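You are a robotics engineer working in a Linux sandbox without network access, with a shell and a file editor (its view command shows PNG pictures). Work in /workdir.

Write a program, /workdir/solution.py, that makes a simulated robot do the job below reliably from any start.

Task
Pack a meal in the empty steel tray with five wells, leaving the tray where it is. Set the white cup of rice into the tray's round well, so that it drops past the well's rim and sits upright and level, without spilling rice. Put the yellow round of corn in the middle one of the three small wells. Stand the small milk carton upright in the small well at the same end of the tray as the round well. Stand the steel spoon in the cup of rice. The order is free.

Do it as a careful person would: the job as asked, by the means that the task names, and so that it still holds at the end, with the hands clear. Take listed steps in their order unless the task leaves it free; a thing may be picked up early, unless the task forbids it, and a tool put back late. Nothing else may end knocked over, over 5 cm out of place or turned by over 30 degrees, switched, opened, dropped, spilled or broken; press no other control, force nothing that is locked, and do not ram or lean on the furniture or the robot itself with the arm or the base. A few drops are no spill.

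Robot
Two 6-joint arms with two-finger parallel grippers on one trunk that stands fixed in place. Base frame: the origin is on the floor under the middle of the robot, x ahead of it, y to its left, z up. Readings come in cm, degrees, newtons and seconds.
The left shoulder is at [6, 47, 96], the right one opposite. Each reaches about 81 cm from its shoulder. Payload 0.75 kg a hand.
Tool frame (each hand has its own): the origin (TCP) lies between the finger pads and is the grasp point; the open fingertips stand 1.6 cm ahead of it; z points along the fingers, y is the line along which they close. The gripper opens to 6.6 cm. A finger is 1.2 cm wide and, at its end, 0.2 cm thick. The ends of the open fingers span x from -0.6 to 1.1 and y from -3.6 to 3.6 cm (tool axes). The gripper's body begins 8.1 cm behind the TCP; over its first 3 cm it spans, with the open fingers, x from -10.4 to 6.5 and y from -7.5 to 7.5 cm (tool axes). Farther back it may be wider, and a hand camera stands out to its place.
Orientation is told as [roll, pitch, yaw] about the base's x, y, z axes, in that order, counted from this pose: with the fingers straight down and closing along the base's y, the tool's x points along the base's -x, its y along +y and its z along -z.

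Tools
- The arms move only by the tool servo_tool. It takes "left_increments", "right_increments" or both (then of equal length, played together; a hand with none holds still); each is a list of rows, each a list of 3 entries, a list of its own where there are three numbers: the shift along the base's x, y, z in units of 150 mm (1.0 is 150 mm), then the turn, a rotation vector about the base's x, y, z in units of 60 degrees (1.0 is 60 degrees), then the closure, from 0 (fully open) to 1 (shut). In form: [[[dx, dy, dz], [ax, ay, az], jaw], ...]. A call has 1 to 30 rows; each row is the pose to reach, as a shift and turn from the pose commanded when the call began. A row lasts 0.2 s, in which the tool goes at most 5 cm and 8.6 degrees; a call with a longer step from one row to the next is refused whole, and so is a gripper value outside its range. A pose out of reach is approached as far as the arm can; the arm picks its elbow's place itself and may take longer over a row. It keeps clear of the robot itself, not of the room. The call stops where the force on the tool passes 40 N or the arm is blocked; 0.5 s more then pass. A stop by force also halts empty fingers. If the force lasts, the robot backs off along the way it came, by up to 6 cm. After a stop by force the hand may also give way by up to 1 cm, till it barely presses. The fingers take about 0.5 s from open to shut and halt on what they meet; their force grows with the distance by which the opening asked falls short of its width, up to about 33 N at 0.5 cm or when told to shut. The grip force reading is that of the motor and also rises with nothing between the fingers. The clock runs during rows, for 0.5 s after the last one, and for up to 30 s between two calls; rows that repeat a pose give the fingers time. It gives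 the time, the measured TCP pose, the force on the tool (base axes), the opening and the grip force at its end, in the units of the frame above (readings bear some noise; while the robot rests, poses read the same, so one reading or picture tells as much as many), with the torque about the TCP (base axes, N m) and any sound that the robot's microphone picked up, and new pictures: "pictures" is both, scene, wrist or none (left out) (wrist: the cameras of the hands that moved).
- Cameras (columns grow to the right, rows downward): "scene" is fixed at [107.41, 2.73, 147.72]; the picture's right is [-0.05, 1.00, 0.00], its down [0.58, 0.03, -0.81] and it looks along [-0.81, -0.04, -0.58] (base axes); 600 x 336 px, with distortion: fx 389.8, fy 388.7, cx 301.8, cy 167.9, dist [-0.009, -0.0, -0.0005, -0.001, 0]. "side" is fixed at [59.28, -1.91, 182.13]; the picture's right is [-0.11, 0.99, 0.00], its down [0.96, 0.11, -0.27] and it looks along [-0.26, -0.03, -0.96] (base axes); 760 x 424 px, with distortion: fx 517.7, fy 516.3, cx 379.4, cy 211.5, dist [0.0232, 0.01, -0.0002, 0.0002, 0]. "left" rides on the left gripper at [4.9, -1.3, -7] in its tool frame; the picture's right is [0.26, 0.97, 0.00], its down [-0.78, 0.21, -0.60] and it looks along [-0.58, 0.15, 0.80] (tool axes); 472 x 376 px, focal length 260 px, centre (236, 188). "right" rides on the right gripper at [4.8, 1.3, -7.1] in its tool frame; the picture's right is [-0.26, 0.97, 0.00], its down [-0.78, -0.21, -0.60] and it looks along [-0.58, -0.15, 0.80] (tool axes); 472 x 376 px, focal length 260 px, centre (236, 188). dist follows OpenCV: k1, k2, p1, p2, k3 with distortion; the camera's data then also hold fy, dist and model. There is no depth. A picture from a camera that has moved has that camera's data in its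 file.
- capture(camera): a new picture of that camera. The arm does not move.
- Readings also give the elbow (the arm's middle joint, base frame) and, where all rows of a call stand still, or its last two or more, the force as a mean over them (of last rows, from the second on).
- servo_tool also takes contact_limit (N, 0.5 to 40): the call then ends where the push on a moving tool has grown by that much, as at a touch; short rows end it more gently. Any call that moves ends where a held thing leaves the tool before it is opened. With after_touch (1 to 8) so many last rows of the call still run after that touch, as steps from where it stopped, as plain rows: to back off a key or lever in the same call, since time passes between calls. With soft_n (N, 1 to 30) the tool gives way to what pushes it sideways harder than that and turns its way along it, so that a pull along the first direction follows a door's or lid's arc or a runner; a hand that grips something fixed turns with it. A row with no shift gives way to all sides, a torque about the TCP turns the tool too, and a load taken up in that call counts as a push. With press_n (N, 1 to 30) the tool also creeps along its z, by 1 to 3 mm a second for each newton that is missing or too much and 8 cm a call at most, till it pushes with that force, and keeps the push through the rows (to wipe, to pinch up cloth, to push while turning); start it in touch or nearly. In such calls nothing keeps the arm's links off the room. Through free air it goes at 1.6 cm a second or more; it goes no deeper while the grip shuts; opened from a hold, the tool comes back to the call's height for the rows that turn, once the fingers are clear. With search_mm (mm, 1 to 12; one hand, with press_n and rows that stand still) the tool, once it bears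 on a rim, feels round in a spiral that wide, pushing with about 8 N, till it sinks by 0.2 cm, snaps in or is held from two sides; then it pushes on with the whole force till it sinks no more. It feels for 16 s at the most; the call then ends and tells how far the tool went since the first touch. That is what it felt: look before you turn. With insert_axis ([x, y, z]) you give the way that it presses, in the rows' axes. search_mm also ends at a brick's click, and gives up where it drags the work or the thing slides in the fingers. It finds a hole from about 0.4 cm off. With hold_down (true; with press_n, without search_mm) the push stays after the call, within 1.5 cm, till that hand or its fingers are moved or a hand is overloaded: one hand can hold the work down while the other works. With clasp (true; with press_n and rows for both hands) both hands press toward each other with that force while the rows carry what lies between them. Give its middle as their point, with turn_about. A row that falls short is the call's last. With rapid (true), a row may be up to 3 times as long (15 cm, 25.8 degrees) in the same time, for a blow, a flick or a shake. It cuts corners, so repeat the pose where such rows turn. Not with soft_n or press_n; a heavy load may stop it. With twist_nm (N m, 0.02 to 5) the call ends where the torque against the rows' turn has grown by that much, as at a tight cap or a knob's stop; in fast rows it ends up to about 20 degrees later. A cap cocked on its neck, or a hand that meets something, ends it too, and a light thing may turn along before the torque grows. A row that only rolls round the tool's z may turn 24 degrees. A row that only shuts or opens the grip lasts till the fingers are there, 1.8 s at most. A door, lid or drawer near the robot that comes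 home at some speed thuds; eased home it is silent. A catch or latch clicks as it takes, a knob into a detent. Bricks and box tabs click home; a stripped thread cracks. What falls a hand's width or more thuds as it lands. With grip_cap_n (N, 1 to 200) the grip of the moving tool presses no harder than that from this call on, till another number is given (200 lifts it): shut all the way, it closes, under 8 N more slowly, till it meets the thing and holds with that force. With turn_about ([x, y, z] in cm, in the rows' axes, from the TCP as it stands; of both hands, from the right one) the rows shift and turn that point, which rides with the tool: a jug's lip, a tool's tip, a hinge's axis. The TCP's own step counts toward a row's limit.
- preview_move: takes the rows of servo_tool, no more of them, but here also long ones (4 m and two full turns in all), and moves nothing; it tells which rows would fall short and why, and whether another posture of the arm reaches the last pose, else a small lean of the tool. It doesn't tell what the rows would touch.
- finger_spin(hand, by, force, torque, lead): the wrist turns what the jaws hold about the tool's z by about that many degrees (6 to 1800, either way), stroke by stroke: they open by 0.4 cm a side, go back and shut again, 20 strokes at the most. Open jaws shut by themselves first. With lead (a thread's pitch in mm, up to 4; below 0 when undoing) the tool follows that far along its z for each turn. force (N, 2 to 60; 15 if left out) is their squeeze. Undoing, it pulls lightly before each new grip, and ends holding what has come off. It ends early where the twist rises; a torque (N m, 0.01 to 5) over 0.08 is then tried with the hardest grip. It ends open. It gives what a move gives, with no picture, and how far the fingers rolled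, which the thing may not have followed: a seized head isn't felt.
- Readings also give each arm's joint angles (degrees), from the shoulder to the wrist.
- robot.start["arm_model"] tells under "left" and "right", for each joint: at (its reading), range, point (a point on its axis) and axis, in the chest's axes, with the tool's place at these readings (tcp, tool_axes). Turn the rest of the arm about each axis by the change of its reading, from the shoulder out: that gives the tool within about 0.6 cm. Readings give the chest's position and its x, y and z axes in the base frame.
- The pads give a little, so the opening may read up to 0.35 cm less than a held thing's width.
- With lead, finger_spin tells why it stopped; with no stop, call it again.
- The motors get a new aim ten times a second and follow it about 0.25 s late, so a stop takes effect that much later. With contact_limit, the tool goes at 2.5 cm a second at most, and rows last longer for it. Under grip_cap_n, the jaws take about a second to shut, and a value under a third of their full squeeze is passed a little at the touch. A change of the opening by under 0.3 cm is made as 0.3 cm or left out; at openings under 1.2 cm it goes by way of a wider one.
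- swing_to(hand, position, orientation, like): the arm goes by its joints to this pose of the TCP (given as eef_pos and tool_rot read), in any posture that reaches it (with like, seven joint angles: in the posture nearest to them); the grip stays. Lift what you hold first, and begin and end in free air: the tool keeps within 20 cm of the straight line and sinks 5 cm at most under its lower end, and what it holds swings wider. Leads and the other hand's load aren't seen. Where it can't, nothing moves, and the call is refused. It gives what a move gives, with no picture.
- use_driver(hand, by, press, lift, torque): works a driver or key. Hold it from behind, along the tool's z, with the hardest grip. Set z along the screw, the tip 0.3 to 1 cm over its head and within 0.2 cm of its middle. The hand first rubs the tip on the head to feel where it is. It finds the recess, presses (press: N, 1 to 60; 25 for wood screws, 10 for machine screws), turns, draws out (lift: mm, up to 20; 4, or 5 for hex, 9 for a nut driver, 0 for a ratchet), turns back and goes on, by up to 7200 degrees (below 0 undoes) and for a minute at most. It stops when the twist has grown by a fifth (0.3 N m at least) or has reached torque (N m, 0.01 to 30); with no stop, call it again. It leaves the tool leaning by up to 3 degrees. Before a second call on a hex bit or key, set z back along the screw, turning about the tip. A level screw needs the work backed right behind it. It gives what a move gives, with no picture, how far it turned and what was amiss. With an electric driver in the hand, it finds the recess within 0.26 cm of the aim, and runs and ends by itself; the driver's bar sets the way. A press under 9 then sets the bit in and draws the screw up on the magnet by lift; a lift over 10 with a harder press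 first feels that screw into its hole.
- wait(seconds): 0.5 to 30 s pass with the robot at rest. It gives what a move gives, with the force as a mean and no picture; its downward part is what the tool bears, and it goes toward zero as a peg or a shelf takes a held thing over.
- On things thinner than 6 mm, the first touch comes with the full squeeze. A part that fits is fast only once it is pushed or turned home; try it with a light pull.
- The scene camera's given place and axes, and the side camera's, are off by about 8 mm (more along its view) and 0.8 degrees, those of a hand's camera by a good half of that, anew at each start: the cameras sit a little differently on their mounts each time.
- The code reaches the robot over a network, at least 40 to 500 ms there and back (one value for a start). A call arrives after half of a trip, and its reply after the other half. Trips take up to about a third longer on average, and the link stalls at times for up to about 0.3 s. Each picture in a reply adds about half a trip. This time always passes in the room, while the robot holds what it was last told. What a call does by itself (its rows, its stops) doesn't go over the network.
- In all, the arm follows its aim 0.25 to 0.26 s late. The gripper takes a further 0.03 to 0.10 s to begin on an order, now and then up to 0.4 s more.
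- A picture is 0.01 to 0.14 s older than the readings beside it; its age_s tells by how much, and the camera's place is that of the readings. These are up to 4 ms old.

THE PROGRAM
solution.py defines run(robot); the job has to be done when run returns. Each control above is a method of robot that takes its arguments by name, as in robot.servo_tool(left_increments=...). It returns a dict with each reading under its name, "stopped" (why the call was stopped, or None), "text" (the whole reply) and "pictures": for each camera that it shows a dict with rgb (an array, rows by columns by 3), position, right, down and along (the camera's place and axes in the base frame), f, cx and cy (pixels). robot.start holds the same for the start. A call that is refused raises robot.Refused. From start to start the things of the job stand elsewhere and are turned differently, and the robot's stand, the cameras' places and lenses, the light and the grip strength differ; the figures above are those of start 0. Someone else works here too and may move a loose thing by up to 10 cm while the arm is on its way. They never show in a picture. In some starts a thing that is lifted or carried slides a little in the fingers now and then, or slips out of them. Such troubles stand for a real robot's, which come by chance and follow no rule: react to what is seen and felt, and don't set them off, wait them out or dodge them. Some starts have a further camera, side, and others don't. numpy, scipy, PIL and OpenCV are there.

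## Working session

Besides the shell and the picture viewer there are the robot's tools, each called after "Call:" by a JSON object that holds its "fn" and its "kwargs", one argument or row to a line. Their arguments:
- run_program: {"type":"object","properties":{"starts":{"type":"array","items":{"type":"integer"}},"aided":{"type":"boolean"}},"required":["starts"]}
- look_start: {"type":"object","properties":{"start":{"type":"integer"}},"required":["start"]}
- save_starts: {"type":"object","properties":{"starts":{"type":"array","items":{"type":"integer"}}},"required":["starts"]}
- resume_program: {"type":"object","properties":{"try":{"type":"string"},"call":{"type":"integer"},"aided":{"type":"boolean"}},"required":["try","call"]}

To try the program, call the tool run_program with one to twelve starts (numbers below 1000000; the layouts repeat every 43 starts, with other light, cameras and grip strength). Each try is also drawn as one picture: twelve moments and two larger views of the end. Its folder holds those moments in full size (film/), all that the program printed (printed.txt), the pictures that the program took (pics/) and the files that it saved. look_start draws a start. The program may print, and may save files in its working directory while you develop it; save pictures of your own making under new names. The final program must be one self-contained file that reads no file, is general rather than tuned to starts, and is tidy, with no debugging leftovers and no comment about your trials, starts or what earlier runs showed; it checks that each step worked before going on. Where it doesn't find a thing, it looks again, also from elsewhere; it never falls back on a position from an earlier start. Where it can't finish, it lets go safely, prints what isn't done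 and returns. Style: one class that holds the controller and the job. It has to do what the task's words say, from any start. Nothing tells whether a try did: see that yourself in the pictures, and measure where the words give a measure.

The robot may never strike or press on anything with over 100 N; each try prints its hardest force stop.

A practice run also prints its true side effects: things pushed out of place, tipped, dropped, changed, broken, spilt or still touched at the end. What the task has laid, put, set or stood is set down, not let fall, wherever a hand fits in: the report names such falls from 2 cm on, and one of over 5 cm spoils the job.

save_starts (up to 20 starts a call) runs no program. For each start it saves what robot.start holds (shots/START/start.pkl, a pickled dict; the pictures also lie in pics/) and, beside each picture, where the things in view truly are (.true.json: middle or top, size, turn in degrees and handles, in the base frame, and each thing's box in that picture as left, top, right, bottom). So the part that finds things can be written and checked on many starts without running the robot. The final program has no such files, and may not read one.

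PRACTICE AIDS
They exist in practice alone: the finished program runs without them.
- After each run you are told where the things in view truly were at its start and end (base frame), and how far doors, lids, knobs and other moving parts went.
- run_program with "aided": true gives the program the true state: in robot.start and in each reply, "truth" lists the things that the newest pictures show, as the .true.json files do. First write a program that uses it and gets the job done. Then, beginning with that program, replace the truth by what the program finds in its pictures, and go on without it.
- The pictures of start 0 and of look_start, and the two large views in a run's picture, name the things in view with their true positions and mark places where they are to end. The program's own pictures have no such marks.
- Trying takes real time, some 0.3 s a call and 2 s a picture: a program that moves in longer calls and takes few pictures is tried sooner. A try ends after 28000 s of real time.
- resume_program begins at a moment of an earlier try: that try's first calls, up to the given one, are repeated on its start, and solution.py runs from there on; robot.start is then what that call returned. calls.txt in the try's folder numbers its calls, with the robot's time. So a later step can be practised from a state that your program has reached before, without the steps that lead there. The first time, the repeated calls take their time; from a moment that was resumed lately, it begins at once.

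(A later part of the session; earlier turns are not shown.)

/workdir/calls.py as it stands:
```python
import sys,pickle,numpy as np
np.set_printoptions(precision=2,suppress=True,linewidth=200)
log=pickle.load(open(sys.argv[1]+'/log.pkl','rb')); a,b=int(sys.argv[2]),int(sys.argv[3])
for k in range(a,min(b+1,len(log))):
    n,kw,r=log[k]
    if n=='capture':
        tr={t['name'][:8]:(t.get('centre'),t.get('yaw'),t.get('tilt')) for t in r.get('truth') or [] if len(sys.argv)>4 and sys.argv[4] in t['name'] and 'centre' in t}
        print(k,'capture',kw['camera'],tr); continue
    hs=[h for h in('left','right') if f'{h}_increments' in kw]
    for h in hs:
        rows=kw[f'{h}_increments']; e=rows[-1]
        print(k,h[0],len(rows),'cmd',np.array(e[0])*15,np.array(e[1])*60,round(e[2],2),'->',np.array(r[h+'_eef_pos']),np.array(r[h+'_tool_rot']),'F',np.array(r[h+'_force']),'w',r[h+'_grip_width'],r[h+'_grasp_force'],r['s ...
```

Call:
{"fn": "run_program", "kwargs": {
  "starts": [10,18,19,23,24,25,26,27],
  "aided": true
}}

```text
start 10: the program ran to its end; ended at 571 s after 274 calls; force stops 0; side effects: none; picture: runs/017_start10/film.png
truly, at the start (base frame, cm): rice measuring cup middle [38.1, -36.9, 88.5], turned 154.0 degrees; left meal tray round well top [69.6, -13.1, 85.3], turned 80.0 degrees; corn round middle [54.7, 13.7, 86.8], turned -76.0 degrees; left meal tray middle small well top [59.4, -21.5, 85.3], turned 80.0 degrees; small plain milk carton middle [36.7, 4.1, 89.7], turned -66.0 degrees; left meal tray corner well top [68.6, -23.1, 85.3], turned 80.0 degrees; tasting spoon middle [35.1, -12.4, 85.2], turned -85.0 degrees; steel meal tray middle [60.3, -16.2, 87.3], turned 80.0 degrees; cup sealer lever middle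 [65.2, -45.0, 110.3], turned to -0.0 degrees (shut 0.0, open 63.0); counter cloth middle [39.4, 31.8, 85.1], its own corners [[49.5, 25.9, 85.1], [49.4, 26.1, 85.3], [29.4, 26.4, 85.2], [29.5, 26.1, 85.1]], 52% lying open; cup sealer switch middle [48.7, -59.5, 89.0], turned to 0.0 degrees (shut 0.0, open 90.0)
truly, at the end (base frame, cm): rice measuring cup middle [71.1, -11.8, 88.9], turned 142.0 degrees; left meal tray round well top [70.9, -12.2, 85.3], turned 81.0 degrees; corn round middle [60.7, -20.7, 87.1], turned -84.0 degrees; left meal tray middle small well top [60.8, -20.7, 85.3], turned 81.0 degrees; small plain milk carton middle [69.6, -22.2, 90.1], turned -99.0 degrees; left meal tray corner well top [70.0, -22.2, 85.3], turned 81.0 degrees; tasting spoon middle [67.3, -11.1, 92.7], turned 10.0 degrees; counter cloth middle [39.4, 31.8, 85.1], its own corners [[49.5, 25.9, 85.1], [49.4, 26.1, 85.3], [29.4, 26.4, 85.2], [29.5, 26.1, 85.1]], 52% lying open; label printer start button middle [58.3, 40.0, 93.2], slid to -0.0 (shut 0.0, open 0.5); cup sealer lever middle [65.2, -45.0, 110.3], turned to -0.0 degrees (shut 0.0, open 63.0); cup sealer switch middle [48.7, -59.5, 89.0], turned to 0.0 degrees (shut 0.0, open 90.0)
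truly, parts that move: cup sealer lever turns from 0 (shut) to 63 (open) degrees: -0 at the start, -0 to -0 on the way, -0 at the end; cup sealer switch turns from 0 (shut) to 90 (open) degrees: 0 at the start, 0 to 0 on the way, 0 at the end; label printer start button slides from 0 (shut) to 5 (open) mm: -0 at the start, -0 to -0 on the way, -0 at the end; packing counter third column first drawer slides from 0 (shut) to 432 (open) mm: 0 at the start, 0 to 0 on the way, 0 at the end; sealing film roll turns from 0 (shut) to 360 (open) degrees: 0 at the start, 0 to 0 on the way, 0 at the end; packing counter third column second drawer slides from 0 (shut) to 432 (open) mm: 0 at the start, 0 to 0 on the way, 0 at the end

start 18: the program ran to its end; ended at 445 s after 244 calls; force stops 0; side effects: none; picture: runs/017_start18/film.png
truly, at the start (base frame, cm): rice measuring cup middle [59.2, -30.4, 88.5], turned 7.0 degrees; left meal tray round well top [48.0, -8.5, 85.3], turned -114.0 degrees; corn round middle [48.6, 14.2, 86.8], turned 118.0 degrees; left meal tray middle small well top [59.9, -2.8, 85.3], turned -114.0 degrees; small plain milk carton middle [39.0, 12.0, 89.7], turned 170.0 degrees; left meal tray corner well top [51.4, 0.9, 85.3], turned -114.0 degrees; tasting spoon middle [32.1, -11.2, 85.2], turned -92.0 degrees; counter cloth middle [39.4, 31.9, 85.1], its own corners [[49.5, 25.9, 85.1], [49.4, 26.1, 85.3], [29.4, 26.4, 85.2], [29.4, 26.1, 85.1]], 52% lying open; steel meal tray middle [57.7, -7.8, 87.3], turned -114.0 degrees
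truly, at the end (base frame, cm): rice measuring cup middle [48.1, -8.6, 88.9], turned -20.0 degrees; left meal tray round well top [48.0, -8.5, 85.3], turned -114.0 degrees; corn round middle [60.0, -2.8, 87.1], turned 134.0 degrees; left meal tray middle small well top [59.9, -2.8, 85.3], turned -114.0 degrees; small plain milk carton middle [51.8, 0.5, 90.1], turned 156.0 degrees; left meal tray corner well top [51.4, 1.0, 85.3], turned -114.0 degrees; tasting spoon middle [48.2, -4.0, 93.0], turned -91.0 degrees; counter cloth middle [39.4, 31.9, 85.1], its own corners [[49.5, 25.9, 85.1], [49.4, 26.1, 85.3], [29.4, 26.4, 85.2], [29.4, 26.1, 85.1]], 52% lying open; label printer start button middle [58.3, 40.0, 93.2], slid to -0.0 (shut 0.0, open 0.5); cup sealer lever middle [65.2, -45.0, 110.3], turned to -0.0 degrees (shut 0.0, open 63.0)
truly, parts that move: label printer start button slides from 0 (shut) to 5 (open) mm: -0 at the start, -0 to -0 on the way, -0 at the end; cup sealer lever turns from 0 (shut) to 63 (open) degrees: -0 at the start, -0 to -0 on the way, -0 at the end; packing counter third column first drawer slides from 0 (shut) to 432 (open) mm: 0 at the start, 0 to 0 on the way, 0 at the end; cup sealer switch turns from 0 (shut) to 90 (open) degrees: 0 at the start, 0 to 0 on the way, 0 at the end; sealing film roll turns from 0 (shut) to 360 (open) degrees: 0 at the start, 0 to 0 on the way, 0 at the end

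start 19: the program ran to its end; ended at 449 s after 206 calls; force stops 0; side effects: none; picture: runs/017_start19/film.png
truly, at the start (base frame, cm): rice measuring cup middle [34.4, -17.9, 88.5], turned -164.0 degrees; left meal tray round well top [53.7, 15.3, 85.3], turned 173.0 degrees; corn round middle [37.8, 31.8, 86.8], turned -87.0 degrees; left meal tray middle small well top [62.6, 5.5, 85.3], turned 173.0 degrees; small plain milk carton middle [31.8, 14.1, 89.7], turned 104.0 degrees; left meal tray corner well top [63.7, 14.8, 85.3], turned 173.0 degrees; tasting spoon middle [32.2, -2.9, 85.2], turned 98.0 degrees; counter cloth middle [39.4, 41.8, 85.1], its own corners [[49.5, 35.9, 85.1], [49.4, 36.1, 85.3], [29.4, 36.4, 85.2], [29.5, 36.1, 85.1]], 52% lying open; steel meal tray middle [57.2, 6.2, 87.3], turned 173.0 degrees
truly, at the end (base frame, cm): rice measuring cup middle [53.8, 15.5, 88.9], turned -176.0 degrees; left meal tray round well top [53.5, 15.5, 85.3], turned 173.0 degrees; corn round middle [62.5, 5.6, 87.1], turned -137.0 degrees; left meal tray middle small well top [62.4, 5.8, 85.3], turned 173.0 degrees; small plain milk carton middle [63.8, 14.6, 90.1], turned 82.0 degrees; left meal tray corner well top [63.5, 15.0, 85.3], turned 173.0 degrees; tasting spoon middle [50.2, 14.1, 93.0], turned 10.0 degrees; counter cloth middle [39.4, 41.8, 85.1], its own corners [[49.5, 35.9, 85.1], [49.4, 36.1, 85.3], [29.4, 36.4, 85.2], [29.5, 36.1, 85.1]], 52% lying open; cup sealer switch middle [48.7, -49.5, 89.0], turned to 0.0 degrees (shut 0.0, open 90.0); cup sealer lever middle [65.2, -35.0, 110.3], turned to -0.0 degrees (shut 0.0, open 63.0); label printer start button middle [58.3, 50.0, 93.2], slid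 to -0.0 (shut 0.0, open 0.5)
truly, parts that move: label printer start button slides from 0 (shut) to 5 (open) mm: -0 at the start, -0 to -0 on the way, -0 at the end; cup sealer switch turns from 0 (shut) to 90 (open) degrees: 0 at the start, 0 to 0 on the way, 0 at the end; cup sealer lever turns from 0 (shut) to 63 (open) degrees: -0 at the start, -0 to -0 on the way, -0 at the end; packing counter third column first drawer slides from 0 (shut) to 432 (open) mm: 0 at the start, 0 to 0 on the way, 0 at the end; sealing film roll turns from 0 (shut) to 360 (open) degrees: 0 at the start, 0 to 0 on the way, 0 at the end

start 23: the program ran to its end; ended at 319 s after 170 calls; force stops 0; side effects: none; picture: runs/017_start23/film.png
truly, at the start (base frame, cm): rice measuring cup middle [57.4, -24.5, 88.5], turned 81.0 degrees; left meal tray round well top [46.4, -9.6, 85.3], turned -90.0 degrees; corn round middle [43.7, 21.4, 86.8], turned -40.0 degrees; left meal tray middle small well top [55.0, 0.4, 85.3], turned -90.0 degrees; small plain milk carton middle [34.8, -0.5, 89.7], turned 116.0 degrees; left meal tray corner well top [45.7, 0.4, 85.3], turned -90.0 degrees; tasting spoon middle [31.6, -18.6, 85.2], turned 86.0 degrees; steel meal tray middle [55.0, -5.0, 87.3], turned -90.0 degrees; cup sealer lever middle [65.2, -45.0, 110.3], turned to -0.0 degrees (shut 0.0, open 63.0); counter cloth middle [39.4, 31.8, 85.1], its own corners [[49.5, 25.9, 85.1], [49.4, 26.1, 85.3], [29.4, 26.4, 85.2], [29.5, 26.1, 85.1]], 52% lying open; cup sealer switch middle [48.7, -59.5, 89.0], turned to 0.0 degrees (shut 0.0, open 90.0)
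truly, at the end (base frame, cm): rice measuring cup middle [46.9, -9.5, 88.9], turned 165.0 degrees; left meal tray round well top [46.6, -9.5, 85.3], turned -90.0 degrees; corn round middle [55.3, 0.4, 87.1], turned -18.0 degrees; left meal tray middle small well top [55.2, 0.5, 85.3], turned -90.0 degrees; small plain milk carton middle [45.5, 0.4, 90.1], turned 84.0 degrees; left meal tray corner well top [45.9, 0.5, 85.3], turned -90.0 degrees; tasting spoon middle [50.9, -11.5, 92.9], turned 154.0 degrees; counter cloth middle [39.4, 31.8, 85.1], its own corners [[49.5, 25.9, 85.1], [49.4, 26.1, 85.3], [29.4, 26.4, 85.2], [29.5, 26.1, 85.1]], 52% lying open; label printer start button middle [58.3, 40.0, 93.2], slid to -0.0 (shut 0.0, open 0.5); cup sealer lever middle [65.2, -45.0, 110.3], turned to -0.0 degrees (shut 0.0, open 63.0); cup sealer switch middle [48.7, -59.5, 89.0], turned to 0.0 degrees (shut 0.0, open 90.0)
truly, parts that move: cup sealer lever turns from 0 (shut) to 63 (open) degrees: -0 at the start, -0 to -0 on the way, -0 at the end; cup sealer switch turns from 0 (shut) to 90 (open) degrees: 0 at the start, 0 to 0 on the way, 0 at the end; label printer start button slides from 0 (shut) to 5 (open) mm: -0 at the start, -0 to -0 on the way, -0 at the end; packing counter third column first drawer slides from 0 (shut) to 432 (open) mm: 0 at the start, 0 to 0 on the way, 0 at the end; sealing film roll turns from 0 (shut) to 360 (open) degrees: 0 at the start, 0 to 0 on the way, 0 at the end

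start 24: the program ran to its end; ended at 442 s after 211 calls; force stops 0; side effects: none; picture: runs/017_start24/film.png
truly, at the start (base frame, cm): rice measuring cup middle [40.4, -28.4, 88.5], turned 174.0 degrees; left meal tray round well top [63.7, -12.7, 85.3], turned -8.0 degrees; corn round middle [50.5, 21.4, 86.8], turned -65.0 degrees; left meal tray middle small well top [55.1, -2.7, 85.3], turned -8.0 degrees; small plain milk carton middle [39.7, 15.5, 89.7], turned -59.0 degrees; left meal tray corner well top [53.7, -11.9, 85.3], turned -8.0 degrees; tasting spoon middle [39.5, -11.2, 85.2], turned 75.0 degrees; cup sealer lever middle [65.2, -45.0, 110.3], turned to -0.0 degrees (shut 0.0, open 63.0); counter cloth middle [39.4, 31.8, 85.1], its own corners [[49.5, 25.9, 85.1], [49.4, 26.1, 85.3], [29.4, 26.4, 85.2], [29.5, 26.1, 85.1]], 52% lying open; steel meal tray middle [60.4, -3.5, 87.3], turned -8.0 degrees; cup sealer switch middle [48.7, -59.5, 89.0], turned to 0.0 degrees (shut 0.0, open 90.0)
truly, at the end (base frame, cm): rice measuring cup middle [64.0, -12.5, 88.9], turned -149.0 degrees; left meal tray round well top [63.6, -12.6, 85.3], turned -8.0 degrees; corn round middle [55.1, -2.8, 87.1], turned -56.0 degrees; left meal tray middle small well top [54.9, -2.6, 85.3], turned -8.0 degrees; small plain milk carton middle [54.3, -11.8, 90.1], turned -98.0 degrees; left meal tray corner well top [53.6, -11.8, 85.3], turned -8.0 degrees; tasting spoon middle [62.5, -16.2, 93.1], turned 58.0 degrees; counter cloth middle [39.4, 31.8, 85.1], its own corners [[49.5, 25.9, 85.1], [49.4, 26.1, 85.3], [29.4, 26.4, 85.2], [29.5, 26.1, 85.1]], 52% lying open; label printer start button middle [58.3, 40.0, 93.2],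 slid to -0.0 (shut 0.0, open 0.5); cup sealer lever middle [65.2, -45.0, 110.3], turned to -0.0 degrees (shut 0.0, open 63.0); cup sealer switch middle [48.7, -59.5, 89.0], turned to 0.0 degrees (shut 0.0, open 90.0)
truly, parts that move: cup sealer lever turns from 0 (shut) to 63 (open) degrees: -0 at the start, -0 to -0 on the way, -0 at the end; cup sealer switch turns from 0 (shut) to 90 (open) degrees: 0 at the start, 0 to 0 on the way, 0 at the end; label printer start button slides from 0 (shut) to 5 (open) mm: -0 at the start, -0 to -0 on the way, -0 at the end; packing counter third column first drawer slides from 0 (shut) to 432 (open) mm: 0 at the start, 0 to 0 on the way, 0 at the end; sealing film roll turns from 0 (shut) to 360 (open) degrees: 0 at the start, 0 to 0 on the way, 0 at the end

start 25: the program ran to its end; ended at 339 s after 194 calls; force stops 0; side effects: none; picture: runs/017_start25/film.png
truly, at the start (base frame, cm): rice measuring cup middle [45.9, -39.9, 88.5], turned 9.0 degrees; left meal tray round well top [49.8, -18.9, 85.3], turned -101.0 degrees; corn round middle [52.3, 10.5, 86.8], turned 144.0 degrees; left meal tray middle small well top [60.2, -10.8, 85.3], turned -101.0 degrees; small plain milk carton middle [35.8, -1.6, 89.7], turned 117.0 degrees; left meal tray corner well top [51.0, -9.0, 85.3], turned -101.0 degrees; tasting spoon middle [32.3, -22.9, 85.2], turned 105.0 degrees; label printer start button middle [58.3, 40.0, 93.2], slid to -0.0 (shut 0.0, open 0.5); counter cloth middle [39.4, 31.8, 85.1], its own corners [[49.5, 25.9, 85.1], [49.4, 26.1, 85.3], [29.4, 26.4, 85.2], [29.5, 26.1, 85.1]], 52% lying open; cup sealer lever middle [65.2, -45.0, 110.3], turned to -0.0 degrees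 (shut 0.0, open 63.0); cup sealer switch middle [48.7, -59.5, 89.0], turned to 0.0 degrees (shut 0.0, open 90.0); steel meal tray middle [59.1, -16.1, 87.3], turned -101.0 degrees; sealing film roll middle [79.5, -45.0, 111.4], turned to 0.0 degrees (shut 0.0, open 360.0)
truly, at the end (base frame, cm): rice measuring cup middle [50.4, -18.9, 88.9], turned -3.0 degrees; left meal tray round well top [49.9, -18.8, 85.3], turned -101.0 degrees; corn round middle [60.3, -10.5, 87.1], turned 159.0 degrees; left meal tray middle small well top [60.3, -10.7, 85.3], turned -101.0 degrees; small plain milk carton middle [51.4, -8.7, 90.1], turned 79.0 degrees; left meal tray corner well top [51.2, -8.9, 85.3], turned -101.0 degrees; tasting spoon middle [53.4, -22.3, 93.1], turned 128.0 degrees; counter cloth middle [39.4, 31.8, 85.1], its own corners [[49.5, 25.9, 85.1], [49.4, 26.1, 85.3], [29.4, 26.4, 85.2], [29.5, 26.1, 85.1]], 52% lying open; label printer start button middle [58.3, 40.0, 93.2], slid to -0.0 (shut 0.0, open 0.5); cup sealer lever middle [65.2, -45.0, 110.3], turned to -0.0 degrees (shut 0.0, open 63.0); steel meal tray middle [59.3, -16.0, 87.3], turned -101.0 degrees
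truly, parts that move: label printer start button slides from 0 (shut) to 5 (open) mm: -0 at the start, -0 to -0 on the way, -0 at the end; cup sealer lever turns from 0 (shut) to 63 (open) degrees: -0 at the start, -0 to -0 on the way, -0 at the end; cup sealer switch turns from 0 (shut) to 90 (open) degrees: 0 at the start, 0 to 0 on the way, 0 at the end; sealing film roll turns from 0 (shut) to 360 (open) degrees: 0 at the start, 0 to 0 on the way, 0 at the end; packing counter third column first drawer slides from 0 (shut) to 432 (open) mm: 0 at the start, 0 to 0 on the way, 0 at the end

start 26: the program ran to its end; ended at 327 s after 158 calls; force stops 0; side effects: none; picture: runs/017_start26/film.png
truly, at the start (base frame, cm): rice measuring cup middle [46.1, -24.9, 88.5], turned 95.0 degrees; left meal tray round well top [50.8, -9.3, 85.3], turned -91.0 degrees; corn round middle [45.3, 21.2, 86.8], turned -168.0 degrees; left meal tray middle small well top [59.6, 0.5, 85.3], turned -91.0 degrees; small plain milk carton middle [36.8, 7.8, 89.7], turned -21.0 degrees; left meal tray corner well top [50.3, 0.7, 85.3], turned -91.0 degrees; tasting spoon middle [33.1, -5.6, 85.2], turned 76.0 degrees; steel meal tray middle [59.5, -4.9, 87.3], turned -91.0 degrees; cup sealer lever middle [65.2, -40.0, 110.3], turned to -0.0 degrees (shut 0.0, open 63.0); counter cloth middle [39.4, 36.8, 85.1], its own corners [[49.5, 30.9, 85.1], [49.4, 31.1, 85.3], [29.4, 31.4, 85.2], [29.5, 31.1, 85.1]], 52% lying open
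truly, at the end (base frame, cm): rice measuring cup middle [50.9, -8.6, 88.9], turned 97.0 degrees; left meal tray round well top [50.7, -8.7, 85.3], turned -91.0 degrees; corn round middle [59.6, 1.1, 87.1], turned -85.0 degrees; left meal tray middle small well top [59.4, 1.2, 85.3], turned -91.0 degrees; small plain milk carton middle [50.4, 1.4, 90.1], turned 0.0 degrees; left meal tray corner well top [50.1, 1.3, 85.3], turned -91.0 degrees; tasting spoon middle [55.2, -9.4, 92.8], turned 167.0 degrees; counter cloth middle [39.4, 36.8, 85.1], its own corners [[49.5, 30.9, 85.1], [49.4, 31.1, 85.3], [29.4, 31.4, 85.2], [29.5, 31.1, 85.1]], 52% lying open; cup sealer switch middle [48.7, -54.5, 89.0], turned to 0.0 degrees (shut 0.0, open 90.0); cup sealer lever middle [65.2, -40.0, 110.3], turned to -0.0 degrees (shut 0.0, open 63.0); label printer start button middle [58.3, 45.0, 93.2], slid to -0.0 (shut 0.0, open 0.5)
truly, parts that move: cup sealer lever turns from 0 (shut) to 63 (open) degrees: -0 at the start, -0 to -0 on the way, -0 at the end; cup sealer switch turns from 0 (shut) to 90 (open) degrees: 0 at the start, 0 to 0 on the way, 0 at the end; label printer start button slides from 0 (shut) to 5 (open) mm: -0 at the start, -0 to -0 on the way, -0 at the end; packing counter third column first drawer slides from 0 (shut) to 432 (open) mm: 0 at the start, 0 to 0 on the way, 0 at the end; sealing film roll turns from 0 (shut) to 360 (open) degrees: 0 at the start, 0 to 0 on the way, 0 at the end

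start 27: the program ran to its end; ended at 341 s after 173 calls; force stops 0; side effects: none; picture: runs/017_start27/film.png
truly, at the start (base frame, cm): rice measuring cup middle [47.4, -13.8, 88.5], turned -108.0 degrees; left meal tray round well top [41.6, 6.4, 85.3], turned -93.0 degrees; corn round middle [42.6, 26.7, 86.8], turned 145.0 degrees; left meal tray middle small well top [50.7, 15.9, 85.3], turned -93.0 degrees; small plain milk carton middle [31.0, 19.2, 89.7], turned -7.0 degrees; left meal tray corner well top [41.4, 16.4, 85.3], turned -93.0 degrees; tasting spoon middle [31.1, -0.4, 85.2], turned 90.0 degrees; counter cloth middle [39.4, 36.8, 85.1], its own corners [[49.5, 30.9, 85.1], [49.4, 31.1, 85.3], [29.4, 31.4, 85.2], [29.5, 31.1, 85.1]], 52% lying open; steel meal tray middle [50.4, 10.5, 87.3], turned -93.0 degrees; label printer start button middle [58.3, 45.0, 93.2], slid to -0.0 (shut 0.0, open 0.5)
truly, at the end (base frame, cm): rice measuring cup middle [42.1, 6.6, 88.9], turned -75.0 degrees; left meal tray round well top [42.0, 6.8, 85.3], turned -93.0 degrees; corn round middle [51.2, 16.0, 87.1], turned 142.0 degrees; left meal tray middle small well top [51.2, 16.3, 85.3], turned -93.0 degrees; small plain milk carton middle [41.9, 16.5, 90.1], turned -3.0 degrees; left meal tray corner well top [41.9, 16.8, 85.3], turned -93.0 degrees; tasting spoon middle [38.1, 6.3, 93.1], turned 3.0 degrees; counter cloth middle [39.4, 36.8, 85.1], its own corners [[49.5, 30.9, 85.1], [49.4, 31.1, 85.3], [29.4, 31.4, 85.2], [29.5, 31.1, 85.1]], 52% lying open; cup sealer lever middle [65.2, -40.0, 110.3], turned to -0.0 degrees (shut 0.0, open 63.0); cup sealer switch middle [48.7, -54.5, 89.0], turned to 0.0 degrees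 (shut 0.0, open 90.0); label printer start button middle [58.3, 45.0, 93.2], slid to -0.0 (shut 0.0, open 0.5); steel meal tray middle [50.9, 10.9, 87.3], turned -93.0 degrees
truly, parts that move: label printer start button slides from 0 (shut) to 5 (open) mm: -0 at the start, -0 to -0 on the way, -0 at the end; cup sealer lever turns from 0 (shut) to 63 (open) degrees: -0 at the start, -0 to -0 on the way, -0 at the end; cup sealer switch turns from 0 (shut) to 90 (open) degrees: 0 at the start, 0 to 0 on the way, 0 at the end; packing counter third column first drawer slides from 0 (shut) to 432 (open) mm: 0 at the start, 0 to 0 on the way, 0 at the end
```

```bash
cd /workdir && python rep.py runs/017* | cut -c1-200; cat runs/017_start10/out.txt | grep -v rival | cut -c1-170 | tail -62
```

```text
== 017_start10 corn 0.1 z87.1 t0|cup 0.4 z88.9 t0|cart 0.4 z90.1 t0|spoon r3.9 z92.7 t119 minlik 0.36 The meal is packed. cpu 77 t 570.5
   [27 t60] doubt spoon [ 35.69 -12.61  85.39] y-85 t0 TRUE d[ 0.59 -0.21  0.19] y-85 t3 0.35
   [131 t276] load cup [ 68.46 -13.84  93.89] y-11 t11 TRUE d[-0.34 -1.34 -0.91] y145 t9 0.35 [ 1.1   1.36 -0.15 -4.89  4.21  8.09] 1.62
   [163 t337] load carton [38.74  4.25 95.93] y114 t6 TRUE d[ 1.84  0.05 -0.27] y-66 t2 0.32 [ 0.77 -0.36  1.    0.98  7.73  0.66] 3.89
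   Setback: the spoon can't be set down as it is held.
   Setback: the spoon can't be set down as it is held.
   [265 t550] at put spoon [ 0.58  0.08 -1.07 -0.52 -0.64  0.48] 8.40
== 017_start18 corn 0.1 z87.1 t0|cup 0.1 z88.9 t0|cart 0.6 z90.1 t0|spoon r4.6 z93.0 t56 minlik 0.42 The meal is packed. cpu 51 t 444.7
   [90 t179] at put corn [ 0.14  0.09  1.41  0.66 -0.77  0.06] -3.00
   Setback: the corn doesn't go down into its place.
   [202 t362] at put carton [-0.   -0.14  1.67 -0.7  -1.08 -0.27] 9.50
== 017_start19 corn 0.2 z87.1 t0|cup 0.3 z88.9 t0|cart 0.5 z90.1 t0|spoon r3.9 z93.0 t115 minlik 0.29 The meal is packed. cpu 49 t 448.9
   Setback: the spoon can't be set down as it is held.
   Setback: the spoon can't be set down as it is held.
   Setback: the spoon can't be set down as it is held.
== 017_start23 corn 0.1 z87.1 t0|cup 0.3 z88.9 t0|cart 0.4 z90.1 t0|spoon r4.5 z92.9 t59 minlik 0.41 The meal is packed. cpu 42 t 318.9
== 017_start24 corn 0.3 z87.1 t0|cup 0.4 z88.9 t0|cart 0.7 z90.1 t0|spoon r4.0 z93.1 t113 minlik 0.42 The meal is packed. cpu 53 t 441.9
   [147 t297] load spoon [ 68.23  -8.85 100.16] y-148 t83 TRUE d[ 1.23  1.05 -0.04] y-137 t67 0.44 [ 0.77  0.02  1.54  0.58 15.99  1.59] 0.96
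   [152 t306] load spoon [ 62.15 -17.24 100.6 ] y-75 t87 TRUE d[ 0.25  0.16 -0.2 ] y15 t92 0.43 [ -0.88   0.03  -1.07   0.11 -20.45  -2.  ] 0.96
   [156 t313] load spoon [ 66.49  -8.03 100.44] y-123 t85 TRUE d[ 0.99  1.37 -0.26] y-117 t72 0.39 [ 0.77 -0.02  1.27  0.26 18.17  0.6 ] 0.96
   Setback: the spoon can't be set down as it is held.
   [163 t331] load spoon [35.96  5.7  95.48] y92 t14 TRUE d[ 0.36 -0.1  -0.02] y92 t14 0.64 [ -0.53   0.04  -1.28   0.15 -12.96  -2.25] 0.96
== 017_start25 corn 0.2 z87.1 t0|cup 0.5 z88.9 t0|cart 0.3 z90.1 t0|spoon r4.5 z93.1 t63 minlik 0.43 The meal is packed. cpu 47 t 339.4
== 017_start26 corn 0.2 z87.1 t0|cup 0.2 z88.9 t0|cart 0.3 z90.1 t0|spoon r4.4 z92.8 t61 minlik 0.42 The meal is packed. cpu 44 t 326.6
== 017_start27 corn 0.3 z87.1 t0|cup 0.2 z88.9 t0|cart 0.3 z90.1 t0|spoon r4.0 z93.1 t118 minlik 0.38 The meal is packed. cpu 47 t 340.9
[103 t222] put plan corn right m0.99 pick[ 59.8  -21.81  95.8 ] t14 put[ 60.12 -21.77  89.32] t14 e0.6 
[106 t229] at put corn [ 0.03  0.04  0.05 -0.07 -0.03 -0.24] 5.30
[113 t240] believe corn [ 59.88 -21.71  87.13] y-9 t0 TRUE d[ 0.68 -0.21  0.03] y-84 t0 0.57
[113 t240] plan cup right m0.32 pick[ 34.78 -35.33  92.07] t45 put[ 66.52 -10.61  92.16] t45 e0 
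[116 t254] believe cup [ 38.6  -37.09  88.87] y0 t0 TRUE d[ 0.5  -0.19  0.37] y154 t0 0.68
[119 t258] believe cup [ 38.63 -36.99  88.74] y0 t0 TRUE d[ 0.53 -0.09  0.24] y154 t0 0.71
[122 t264] at grip cup [-0.02 -0.06 -0.05  0.25  0.34 -0.12]
[123 t266] shut cup 1.70 22.70
[127 t269] load cup [ 38.59 -37.62  96.11] y-3 t3 TRUE d[ 0.49 -1.02 -0.29] y150 t7 0.60 [ 1.02 -0.32 -0.02  0.81  1.91  3.4 ] 1.62
[131 t276] load cup [ 68.46 -13.84  93.89] y-11 t11 TRUE d[-0.34 -1.34 -0.91] y145 t9 0.35 [ 1.1   1.36 -0.15 -4.89  4.21  8.09] 1.62
[131 t276] put plan cup right m1.00 pick[ 65.55 -10.74  98.57] t48 put[ 66.29 -10.07  92.64] t52 e0 
[140 t294] at put cup [ 0.26  0.02 -0.85  0.25 -1.2  -0.06] 7.40
[148 t307] believe corn [ 61.17 -21.14  87.37] y-9 t0 TRUE d[ 0.57 -0.44  0.27] y-84 t0 0.42
[148 t307] believe cup [ 71.   -12.47  88.96] y-9 t0 TRUE d[ 0.4  -0.37  0.06] y149 t0 0.56
[148 t307] plan carton right m1.00 pick[36.33  3.56 93.29] t50 put[ 69.34 -22.4   93.53] t50 e0 
[151 t320] believe carton [38.36  3.82 89.72] y114 t0 TRUE d[ 1.66 -0.28  0.02] y-66 t0 0.53
[155 t326] believe carton [38.19  3.83 89.75] y114 t0 TRUE d[ 1.49 -0.27  0.05] y-66 t0 0.57
[158 t332] at grip carton [ 0.04 -0.04 -0.09 -0.08  0.14 -0.13]
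[159 t335] shut carton 3.92 3.80
[163 t337] load carton [38.74  4.25 95.93] y114 t6 TRUE d[ 1.84  0.05 -0.27] y-66 t2 0.32 [ 0.77 -0.36  1.    0.98  7.73  0.66] 3.89
[168 t346] load carton [ 67.94 -22.73  95.95] y85 t8 TRUE d[ 0.64 -0.13  0.35] y-95 t7 0.57 [-0.7  -0.04 -1.07  0.02 -6.68 -0.04] 3.86
[168 t346] put plan carton right m1.00 pick[ 67.9  -22.86  99.36] t41 put[ 69.84 -22.63  93.42] t49 e0 
[175 t360] at put carton [ 0.16  0.02  0.28  0.   -0.75  0.13] 6.20
[182 t370] believe corn [ 61.41 -21.16  87.29] y-9 t0 TRUE d[ 0.81 -0.46  0.19] y-84 t0 0.46
[182 t370] believe cup [ 71.33 -12.53  88.87] y-9 t0 TRUE d[ 0.73 -0.43 -0.03] y149 t0 0.50
[182 t370] believe carton [ 70.44 -22.66  90.12] y82 t0 TRUE d[ 0.84 -0.46  0.02] y-99 t0 0.45
[182 t370] plan spoon right m0.57 pick[34.75 -7.41 86.53] t15 put[ 64.78 -11.38  97.88] t95 e0.0 
[184 t375] believe spoon [ 36.18 -12.77  85.34] y-84 t0 TRUE d[ 1.08 -0.37  0.14] y-85 t3 0.48
[188 t382] believe spoon [ 36.17 -12.68  85.31] y-84 t0 TRUE d[ 1.07 -0.28  0.11] y-85 t3 0.44
[192 t394] at grip spoon [ 0.13  0.14  0.36  1.26 -0.48  0.06]
[193 t396] shut spoon 1.11 22.30
[197 t399] load spoon [ 35.88 -12.54  92.79] y-87 t4 TRUE d[ 0.68 -0.04  0.29] y-86 t4 0.45 [-0.24  0.2  -0.31 -0.34  2.61  2.83] 1.08
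[203 t413] load spoon [ 66.46 -12.41 100.22] y-46 t102 TRUE d[ 0.86 -0.21  0.52] y-58 t101 0.38 [ 0.15 -0.39 -0.52  0.1   6.48 -3.  ] 1.16
[203 t413] put plan spoon right m-1.00 pick[ 64.06 -11.07 104.68] t98 put[ 64.41 -12.39  97.51] t106 e0.0 
Setback: the spoon can't be set down as it is held.
[209 t427] load spoon [36.1   4.96 92.5 ] y90 t4 TRUE d[0.8  0.06 0.4 ] y90 t4 0.49 [ 0.6   0.03 -0.24  0.07  4.65 -0.48] 1.11
[209 t427] put plan spoon right m0.02 pick[36.16 -0.59 93.83] t4 put[33.7   2.1  87.82] t1 e0.8 RELAY
[216 t448] load spoon [36.45  4.41 91.41] y45 t4 TRUE d[1.25 0.11 0.91] y44 t6 0.41 [ 0.09 -0.01 -0.49  0.01  4.52 -0.26] 1.08
[216 t448] put plan spoon right m-1.00 pick[32.54  0.57 92.79] t3 put[37.09  0.62 87.77] t5 e0.8 RELAY
Setback: the spoon can't be set down as it is held.
[224 t472] load spoon [37.   -0.76 92.12] y88 t4 TRUE d[ 0.9  -0.36  0.82] y89 t9 0.44 [-0.61  0.15  0.09 -0.19 -3.26  1.57] 1.08
[224 t472] put plan spoon right m0.04 pick[36.9  -5.53 93.91] t6 put[37.55 -4.89 87.53] t2 e0.8 RELAY
[231 t484] at put spoon [-0.09 -0.13 -0.22 -0.32  0.26  0.06] -2.40
[238 t494] believe corn [ 61.35 -20.84  87.25] y-9 t0 TRUE d[ 0.65 -0.14  0.15] y-84 t0 0.55
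[238 t494] believe cup [ 71.74 -11.86  88.8 ] y-9 t0 TRUE d[ 0.74 -0.16 -0.1 ] y143 t0 0.53
[238 t494] believe carton [ 70.39 -22.33  90.05] y80 t0 TRUE d[ 0.79 -0.13 -0.05] y-99 t0 0.44
[238 t494] believe spoon [36.83  0.62 85.39] y92 t0 TRUE d[0.33 0.32 0.19] y90 t3 0.51
[238 t494] plan spoon right m1.00 pick[36.95 -3.47 86.39] t30 put[ 65.75 -10.81  96.85] t80 e0.0 
[240 t499] believe spoon [37.26  0.14 85.36] y91 t0 TRUE d[ 0.76 -0.16  0.16] y90 t3 0.47
[244 t506] believe spoon [37.29  0.1  85.38] y91 t0 TRUE d[ 0.79 -0.2   0.18] y90 t3 0.55
[248 t519] at grip spoon [ 0.3   0.3   0.3   0.86 -0.7  -0.21]
[249 t521] shut spoon 0.95 23.90
[253 t524] load spoon [37.09  0.48 92.3 ] y93 t1 TRUE d[0.69 0.28 0.5 ] y90 t3 0.49 [ 0.8  -0.   -0.19  0.31  2.25 -1.99] 0.95
[258 t536] load spoon [ 66.94 -11.92  99.66] y-11 t104 TRUE d[ 0.44 -0.52 -0.44] y-5 t107 0.34 [ 0.25  0.16 -0.12 -0.28  5.15  1.66] 0.95
[258 t536] put plan spoon right m1.00 pick[ 64.89 -11.79 103.6 ] t81 put[ 65.57 -11.24  97.02] t87 e0.0 
[265 t550] at put spoon [ 0.58  0.08 -1.07 -0.52 -0.64  0.48] 8.40
[272 t561] believe corn [ 61.36 -20.87  87.2 ] y-9 t0 TRUE d[ 0.66 -0.17  0.1 ] y-84 t0 0.59
[272 t561] believe cup [ 71.81 -11.93  88.74] y-9 t1 TRUE d[ 0.71 -0.13 -0.16] y142 t0 0.52
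[272 t561] believe carton [ 70.41 -22.36  90.05] y79 t1 TRUE d[ 0.81 -0.16 -0.05] y-99 t0 0.44
[272 t561] believe spoon [ 67.66 -11.52  92.54] y9 t123 TRUE d[ 0.36 -0.42 -0.26] y10 t119 0.39
The meal is packed.
cpu 77 t 570.5
```

```bash
cd /workdir && for s in 19 24; do grep "spoon" runs/017_start$s/out.txt | grep -v rival | cut -c1-170; done; grep -v rival runs/017_start18/out.txt | cut -c1-170 | sed -n 17,36p;  python calls.py runs/017_start18 84 92; python calls.py runs/017_start18 194 204 carton
```

```text
[27 t69] believe spoon [32.85 -2.86 85.34] y99 t0 TRUE d[0.65 0.04 0.14] y98 t3 0.58
[124 t266] plan spoon right m1.00 pick[33.47 -6.91 86.35] t30 put[49.02 13.11 96.85] t80 e0.0 
[127 t279] believe spoon [32.88 -2.45 85.33] y99 t0 TRUE d[0.68 0.45 0.13] y98 t3 0.55
[131 t287] believe spoon [32.89 -2.47 85.32] y99 t0 TRUE d[0.69 0.43 0.12] y98 t3 0.57
[135 t300] at grip spoon [ 0.22  0.04  0.27  0.27 -0.41 -0.1 ]
[136 t302] shut spoon 0.96 21.00
[140 t305] load spoon [32.54 -2.77 92.58] y100 t6 TRUE d[0.84 0.03 0.18] y100 t3 0.49 [-0.09  0.15 -0.5  -0.22  6.92 -0.45] 0.96
[146 t323] load spoon [ 53.28  12.68 102.04] y84 t113 TRUE d[0.68 0.48 0.44] y84 t114 0.46 [-0.05 -0.05  0.46 -0.04 -2.85  0.57] 0.96
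[146 t323] put plan spoon right m0.93 pick[ 52.79   9.79 104.87] t87 put[48.44 13.25 96.3 ] t84 e0.0 
[151 t335] load spoon [ 50.69  14.01 102.2 ] y18 t109 TRUE d[0.69 0.41 0.4 ] y19 t111 0.51 [-0.08  0.09 -0.04 -0.28  0.76  0.05] 0.96
[151 t335] put plan spoon right m0.83 pick[ 48.18  12.86 105.08] t84 put[53.47  9.66 96.19] t85 e0.0 
[156 t346] load spoon [ 53.03  11.84 101.43] y97 t111 TRUE d[0.73 0.44 0.43] y97 t111 0.48 [ 0.01 -0.13 -0.02  0.24 -0.96  0.13] 0.96
[156 t346] put plan spoon right m1.00 pick[ 52.81   9.09 104.31] t84 put[48.47 13.32 96.23] t84 e0.0 
Setback: the spoon can't be set down as it is held.
[162 t359] load spoon [ 50.8   13.9  101.89] y17 t109 TRUE d[0.8  0.4  0.39] y18 t111 0.52 [ 0.07  0.1   0.03 -0.28  1.08 -0.18] 0.96
[162 t359] put plan spoon right m0.85 pick[ 48.26  12.81 104.85] t84 put[53.44  9.66 96.26] t85 e0.0 
[167 t370] load spoon [ 52.9   11.86 101.41] y98 t111 TRUE d[0.8  0.46 0.41] y98 t111 0.47 [-0.06 -0.11 -0.04  0.15 -1.02  0.17] 0.96
[167 t370] put plan spoon right m1.00 pick[ 52.69   9.12 104.3 ] t84 put[48.48 13.34 96.24] t84 e0.0 
[172 t382] load spoon [ 50.86  13.94 101.91] y17 t109 TRUE d[0.76 0.44 0.41] y18 t111 0.50 [ 0.16  0.11  0.01 -0.23  0.85 -0.04] 0.96
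[172 t382] put plan spoon right m0.87 pick[ 48.35  12.88 104.97] t84 put[53.45  9.71 96.38] t85 e0.0 
Setback: the spoon can't be set down as it is held.
[178 t394] load spoon [ 35.37 -18.63 106.62] y179 t3 TRUE d[0.87 0.37 0.72] y177 t5 0.29 [ 0.33 -0.03 -0.53  0.12  0.59 -0.94] 0.96
[178 t394] put plan spoon right m-1.00 pick[ 39.18 -18.67 107.74] t22 put[ 40.35 -17.97  87.05] t25 e0.8 RELAY
Setback: the spoon can't be set down as it is held.
[184 t403] load spoon [ 46.58  -7.25 104.8 ] y147 t56 TRUE d[0.48 0.45 0.4 ] y146 t56 0.41 [-0.04  0.1   0.18 -0.19 -1.91  0.47] 0.96
[184 t403] put plan spoon right m1.00 pick[ 48.51  -9.38 107.67] t40 put[48.91 13.4  96.68] t83 e0.0 
[189 t413] load spoon [ 50.03  13.35 106.07] y19 t109 TRUE d[0.53 0.35 0.17] y20 t110 0.35 [-0.1  -0.05  0.2  -0.08  1.02  0.14] 0.96
[189 t413] put plan spoon right m1.00 pick[ 47.72  12.46 109.36] t83 put[48.65 13.32 96.56] t84 e0.0 
[198 t431] at put spoon [ 0.33  0.33 -0.39  0.27 -0.89 -0.06] 8.00
[205 t441] believe spoon [50.92 14.53 91.99] y1 t125 TRUE d[ 0.72  0.43 -1.01] y10 t115 0.29
[27 t67] believe spoon [ 39.87 -11.27  85.29] y76 t0 TRUE d[ 0.37 -0.07  0.09] y75 t3 0.55
[125 t246] plan spoon right m1.00 pick[ 39.12 -14.23  86.66] t15 put[66.93 -9.32 96.47] t55 e0.0 
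[127 t254] believe spoon [ 39.77 -11.42  85.33] y76 t0 TRUE d[ 0.27 -0.22  0.13] y75 t3 0.68
[131 t261] believe spoon [ 39.78 -11.51  85.29] y75 t0 TRUE d[ 0.28 -0.31  0.09] y75 t3 0.67
[136 t275] at grip spoon [-0.05  0.1   0.04  0.14 -0.37  0.35]
[137 t277] shut spoon 0.96 22.20
[141 t280] load spoon [ 39.59 -11.63  91.78] y75 t2 TRUE d[ 0.39 -0.13  0.18] y75 t2 0.47 [-0.25  0.02 -0.17 -0.08 -3.07  0.67] 0.96
[147 t297] load spoon [ 68.23  -8.85 100.16] y-148 t83 TRUE d[ 1.23  1.05 -0.04] y-137 t67 0.44 [ 0.77  0.02  1.54  0.58 15.99  1.59] 0.96
[147 t297] put plan spoon right m0.06 pick[ 66.95  -9.99 103.81] t55 put[ 61.93 -18.97  95.82] t82 e0.0 
[152 t306] load spoon [ 62.15 -17.24 100.6 ] y-75 t87 TRUE d[ 0.25  0.16 -0.2 ] y15 t92 0.43 [ -0.88   0.03  -1.07   0.11 -20.45  -2.  ] 0.96
[152 t306] put plan spoon right m1.00 pick[ 61.45 -18.94 103.76] t79 put[66.11 -9.45 96.7 ] t62 e0.0 
[156 t313] load spoon [ 66.49  -8.03 100.44] y-123 t85 TRUE d[ 0.99  1.37 -0.26] y-117 t72 0.39 [ 0.77 -0.02  1.27  0.26 18.17  0.6 ] 0.96
[156 t313] put plan spoon right m-1.00 pick[ 65.45  -9.88 104.11] t59 put[ 60.72 -18.71  95.8 ] t84 e0.0 
Setback: the spoon can't be set down as it is held.
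[163 t331] load spoon [35.96  5.7  95.48] y92 t14 TRUE d[ 0.36 -0.1  -0.02] y92 t14 0.64 [ -0.53   0.04  -1.28   0.15 -12.96  -2.25] 0.96
[163 t331] put plan spoon right m0.30 pick[36.04  2.35 96.45] t27 put[36.42  2.99 87.85] t13 e0.8 RELAY
[169 t342] at put spoon [ 0.03  0.03 -0.01  0.28 -0.07  0.13] 5.90
[176 t354] believe spoon [36.74  5.93 85.31] y89 t0 TRUE d[ 0.44 -0.07  0.11] y88 t3 0.61
[176 t354] plan spoon right m1.00 pick[36.62  0.33 86.32] t30 put[ 61.03 -18.31  98.26] t80 e0.0 
[179 t367] believe spoon [36.56  6.01 85.3 ] y89 t0 TRUE d[0.26 0.01 0.1 ] y88 t3 0.52
[183 t374] believe spoon [36.56  5.97 85.31] y89 t0 TRUE d[ 0.26 -0.03  0.11] y88 t3 0.56
[187 t388] at grip spoon [ 0.13  0.18  0.19  0.43 -0.27  0.04]
[188 t390] shut spoon 1.07 22.70
[192 t393] load spoon [36.62  5.8  91.17] y88 t2 TRUE d[ 0.32 -0.   -0.03] y89 t2 0.53 [ 0.15  0.2  -0.09 -0.38  4.22  0.48] 1.07
[198 t410] load spoon [ 62.43 -16.29 101.39] y56 t112 TRUE d[0.43 0.01 0.09] y55 t112 0.46 [-0.24 -0.2   0.11  0.31 -0.29 -0.9 ] 1.07
[198 t410] put plan spoon right m0.93 pick[ 60.71 -19.27 105.53] t85 put[ 61.38 -18.97  97.6 ] t83 e0.0 
[202 t420] at put spoon [ 0.08  0.28 -0.46  0.57 -0.06 -0.2 ] 8.00
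[210 t434] believe spoon [ 62.5  -17.    93.87] y60 t72 TRUE d[-0.   -0.8   0.77] y58 t113 0.42
[70 t152] believe corn [38.25  2.58 86.99] y-0 t0 TRUE d[ 0.35 -0.32  0.19] y122 t0 0.57
[73 t157] at grip corn [ 0.06 -0.07 -0.07  0.21 -0.   -0.26]
[74 t160] shut corn 4.64 4.50
[78 t162] load corn [38.37  2.73 93.27] y-1 t2 TRUE d[ 0.37 -0.27  0.07] y122 t2 0.57 [ 0.07 -0.16  0.09  0.14  0.28  0.19] 4.64
[82 t168] load corn [60.07 -3.2  94.72] y11 t2 TRUE d[ 0.57 -0.2   0.02] y134 t2 0.57 [-0.02 -0.03  0.05  0.22  0.14  0.19] 4.64
[82 t168] put plan corn right m1.00 pick[59.62 -3.61 96.45] t38 put[59.9  -3.59 90.01] t40 e1.2 
[90 t179] at put corn [ 0.14  0.09  1.41  0.66 -0.77  0.06] -3.00
Setback: the corn doesn't go down into its place.
[95 t186] load corn [38.44  2.72 91.84] y0 t3 TRUE d[ 0.44 -0.28  0.04] y123 t3 0.57 [-0.1  -0.02  0.01  0.08 -0.69  0.07] 4.64
[95 t186] put plan corn right m1.00 pick[37.98  2.46 93.64] t37 put[37.95  2.69 88.57] t41 e0 RELAY
[102 t200] at put corn [ 0.12  0.05  0.28 -0.07 -0.58  0.13] 8.10
[109 t208] believe corn [38.6   2.91 86.85] y0 t0 TRUE d[ 0.4  -0.19  0.05] y124 t0 0.65
[109 t208] plan corn right m0.99 pick[37.89  2.71 88.51] t40 put[59.72 -3.43 89.96] t40 e1.2 
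[111 t212] believe corn [38.58  2.86 86.92] y0 t0 TRUE d[ 0.38 -0.24  0.12] y124 t0 0.57
[115 t218] believe corn [38.58  2.82 86.91] y0 t0 TRUE d[ 0.38 -0.28  0.11] y124 t0 0.57
[118 t223] at grip corn [-0.02 -0.13 -0.   -0.08 -0.03 -0.18]
[119 t226] shut corn 4.64 4.30
[123 t228] load corn [38.65  2.84 93.18] y-0 t3 TRUE d[ 0.35 -0.26 -0.02] y123 t3 0.57 [ 0.01 -0.1   0.04  0.1  -0.57  0.12] 4.64
[127 t234] load corn [59.72 -3.54 93.98] y6 t1 TRUE d[ 0.52 -0.24 -0.02] y129 t1 0.59 [-0.1  -0.01  0.31  0.25  1.25  0.2 ] 4.64
[127 t234] put plan corn right m1.00 pick[59.2  -3.92 96.01] t38 put[59.85 -3.6  90.32] t39 e1.2 
84 r 5 cmd [0.11 0.16 1.49] [ 0.84 -1.11 -0.58] 1.0 -> [59.81 -3.85 94.21] [  -2.    38.4 -155.9] F [-7.3 -9.1 -6.7] w 4.64 4.0  
85 r 2 cmd [-0.19  0.2   0.72] [ 0.58 -0.2   0.16] 1.0 -> [59.64 -3.57 94.35] [  -2.4   38.5 -156.2] F [ 6.2  4.  -4.9] w 4.64 4.3  
86 r 5 cmd [-0.02 -0.08 -1.92] [ 0.24 -0.23  0.21] 1.0 -> [59.39 -3.51 92.16] [  -2.9   38.3 -156.2] F [25.6 23.1 -0.4] w 4.64 4.4  
87 r 2 cmd [ 0.25 -0.18  0.28] [-0.03 -0.6  -0.29] 1.0 -> [59.63 -3.67 92.28] [  -2.3   38.8 -156.2] F [23.5 22.3 -1.5] w 4.64 4.4  
88 r 5 cmd [ 0.01 -0.02 -2.35] [0.18 0.06 0.07] 1.0 -> [59.47 -3.72 90.25] [  -2.8   39.2 -156.3] F [21.9 21.7 -1.8] w 4.64 4.2  
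89 r 2 cmd [ 0.19 -0.02 -0.31] [-0.35  0.24 -0.35] 1.0 -> [59.56 -3.82 90.31] [  -2.7   39.3 -156.5] F [-2.2 -1.7 -3.7] w 4.64 4.3  
90 r 2 cmd [ 0.11  0.08 -0.38] [-0.33  0.37 -0.09] 1.0 -> [59.8  -3.64 91.34] [  -2.9   39.8 -156.6] F [-17.6 -13.6  -3. ] w 4.64 4.1  
91 r 10 cmd [-1.02 -0.91  9.  ] [0. 0. 0.] 1.0 -> [59.22 -4.34 98.09] [  -2.1   37.9 -156.3] F [ 1.1  1.1 -9.7] w 4.64 4.3  
92 r 17 cmd [-21.48   7.03  -6.77] [ -2.49   4.14 -10.55] 1.0 -> [37.76  2.26 93.18] [   0.2   35.2 -165.8] F [ 6.8 15.2 -0.5] w 4.64 4.6  
194 capture left {'small pl': ([51.1, 1.3, 94.6], 157.0, 2)}
195 l 5 cmd [ 0.59 -0.49 -1.76] [-2.4  -1.12 -0.59] 1.0 -> [51.7   1.19 97.35] [ -0.3  31.4 158.4] F [ 6.3 -8.   5.5] w 3.07 6.5  
196 l 2 cmd [ 0.02 -0.04  0.74] [-0.74 -0.59 -0.3 ] 1.0 -> [51.72  1.1  96.95] [ -0.1  31.5 158.3] F [ 15.8 -18.3   3.8] w 3.07 6.3  
197 l 2 cmd [0.   0.05 1.13] [-0.54 -0.55 -0.14] 1.0 -> [51.7   1.17 96.97] [  0.   31.2 158.3] F [-2.3  1.8 -9. ] w 3.07 6.3  
198 l 2 cmd [ 0.02 -0.02 -1.39] [-0.57 -0.85 -0.07] 1.0 -> [51.78  1.27 95.39] [ -0.1  32.  158.1] F [ 23.1 -26.3   0.7] w 3.07 6.3  
199 l 5 cmd [-0.06 -0.14 -1.81] [-0.33 -0.11 -0.1 ] 1.0 -> [51.89  1.1  95.26] [  1.2  34.  158.6] F [ 17.7 -19.4   5.4] w 3.07 5.9  
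200 l 5 cmd [-0.17 -0.01 -1.7 ] [ 1.43  1.34 -0.06] 1.0 -> [51.72  1.08 95.26] [  1.1  33.8 158.4] F [-3.9  3.3  2.5] w 3.07 6.6  
201 l 5 cmd [ 0.01  0.02 -1.69] [1.28 1.18 0.1 ] 1.0 -> [51.68  0.99 95.15] [  0.8  33.6 158.3] F [-1.   0.4 10.9] w 3.09 6.9  
202 l 15 cmd [0. 0. 0.] [0. 0. 0.] 1.0 -> [51.72  0.96 94.74] [  0.5  33.5 157.9] F [-3.   2.6  9.5] w 3.09 7.3  
203 l 3 cmd [0. 0. 0.] [0. 0. 0.] 0.29 -> [51.51  1.06 93.43] [  0.2  31.9 158. ] F [-6.2  7.1  0. ] w 4.68 0.0  
204 l 10 cmd [-0.81  0.94  9.  ] [0. 0. 0.] 0.29 -> [50.85  1.92 99.38] [ -1.5  29.4 157.5] F [-0.6  1.  -8.6] w 4.68 0.0  
```

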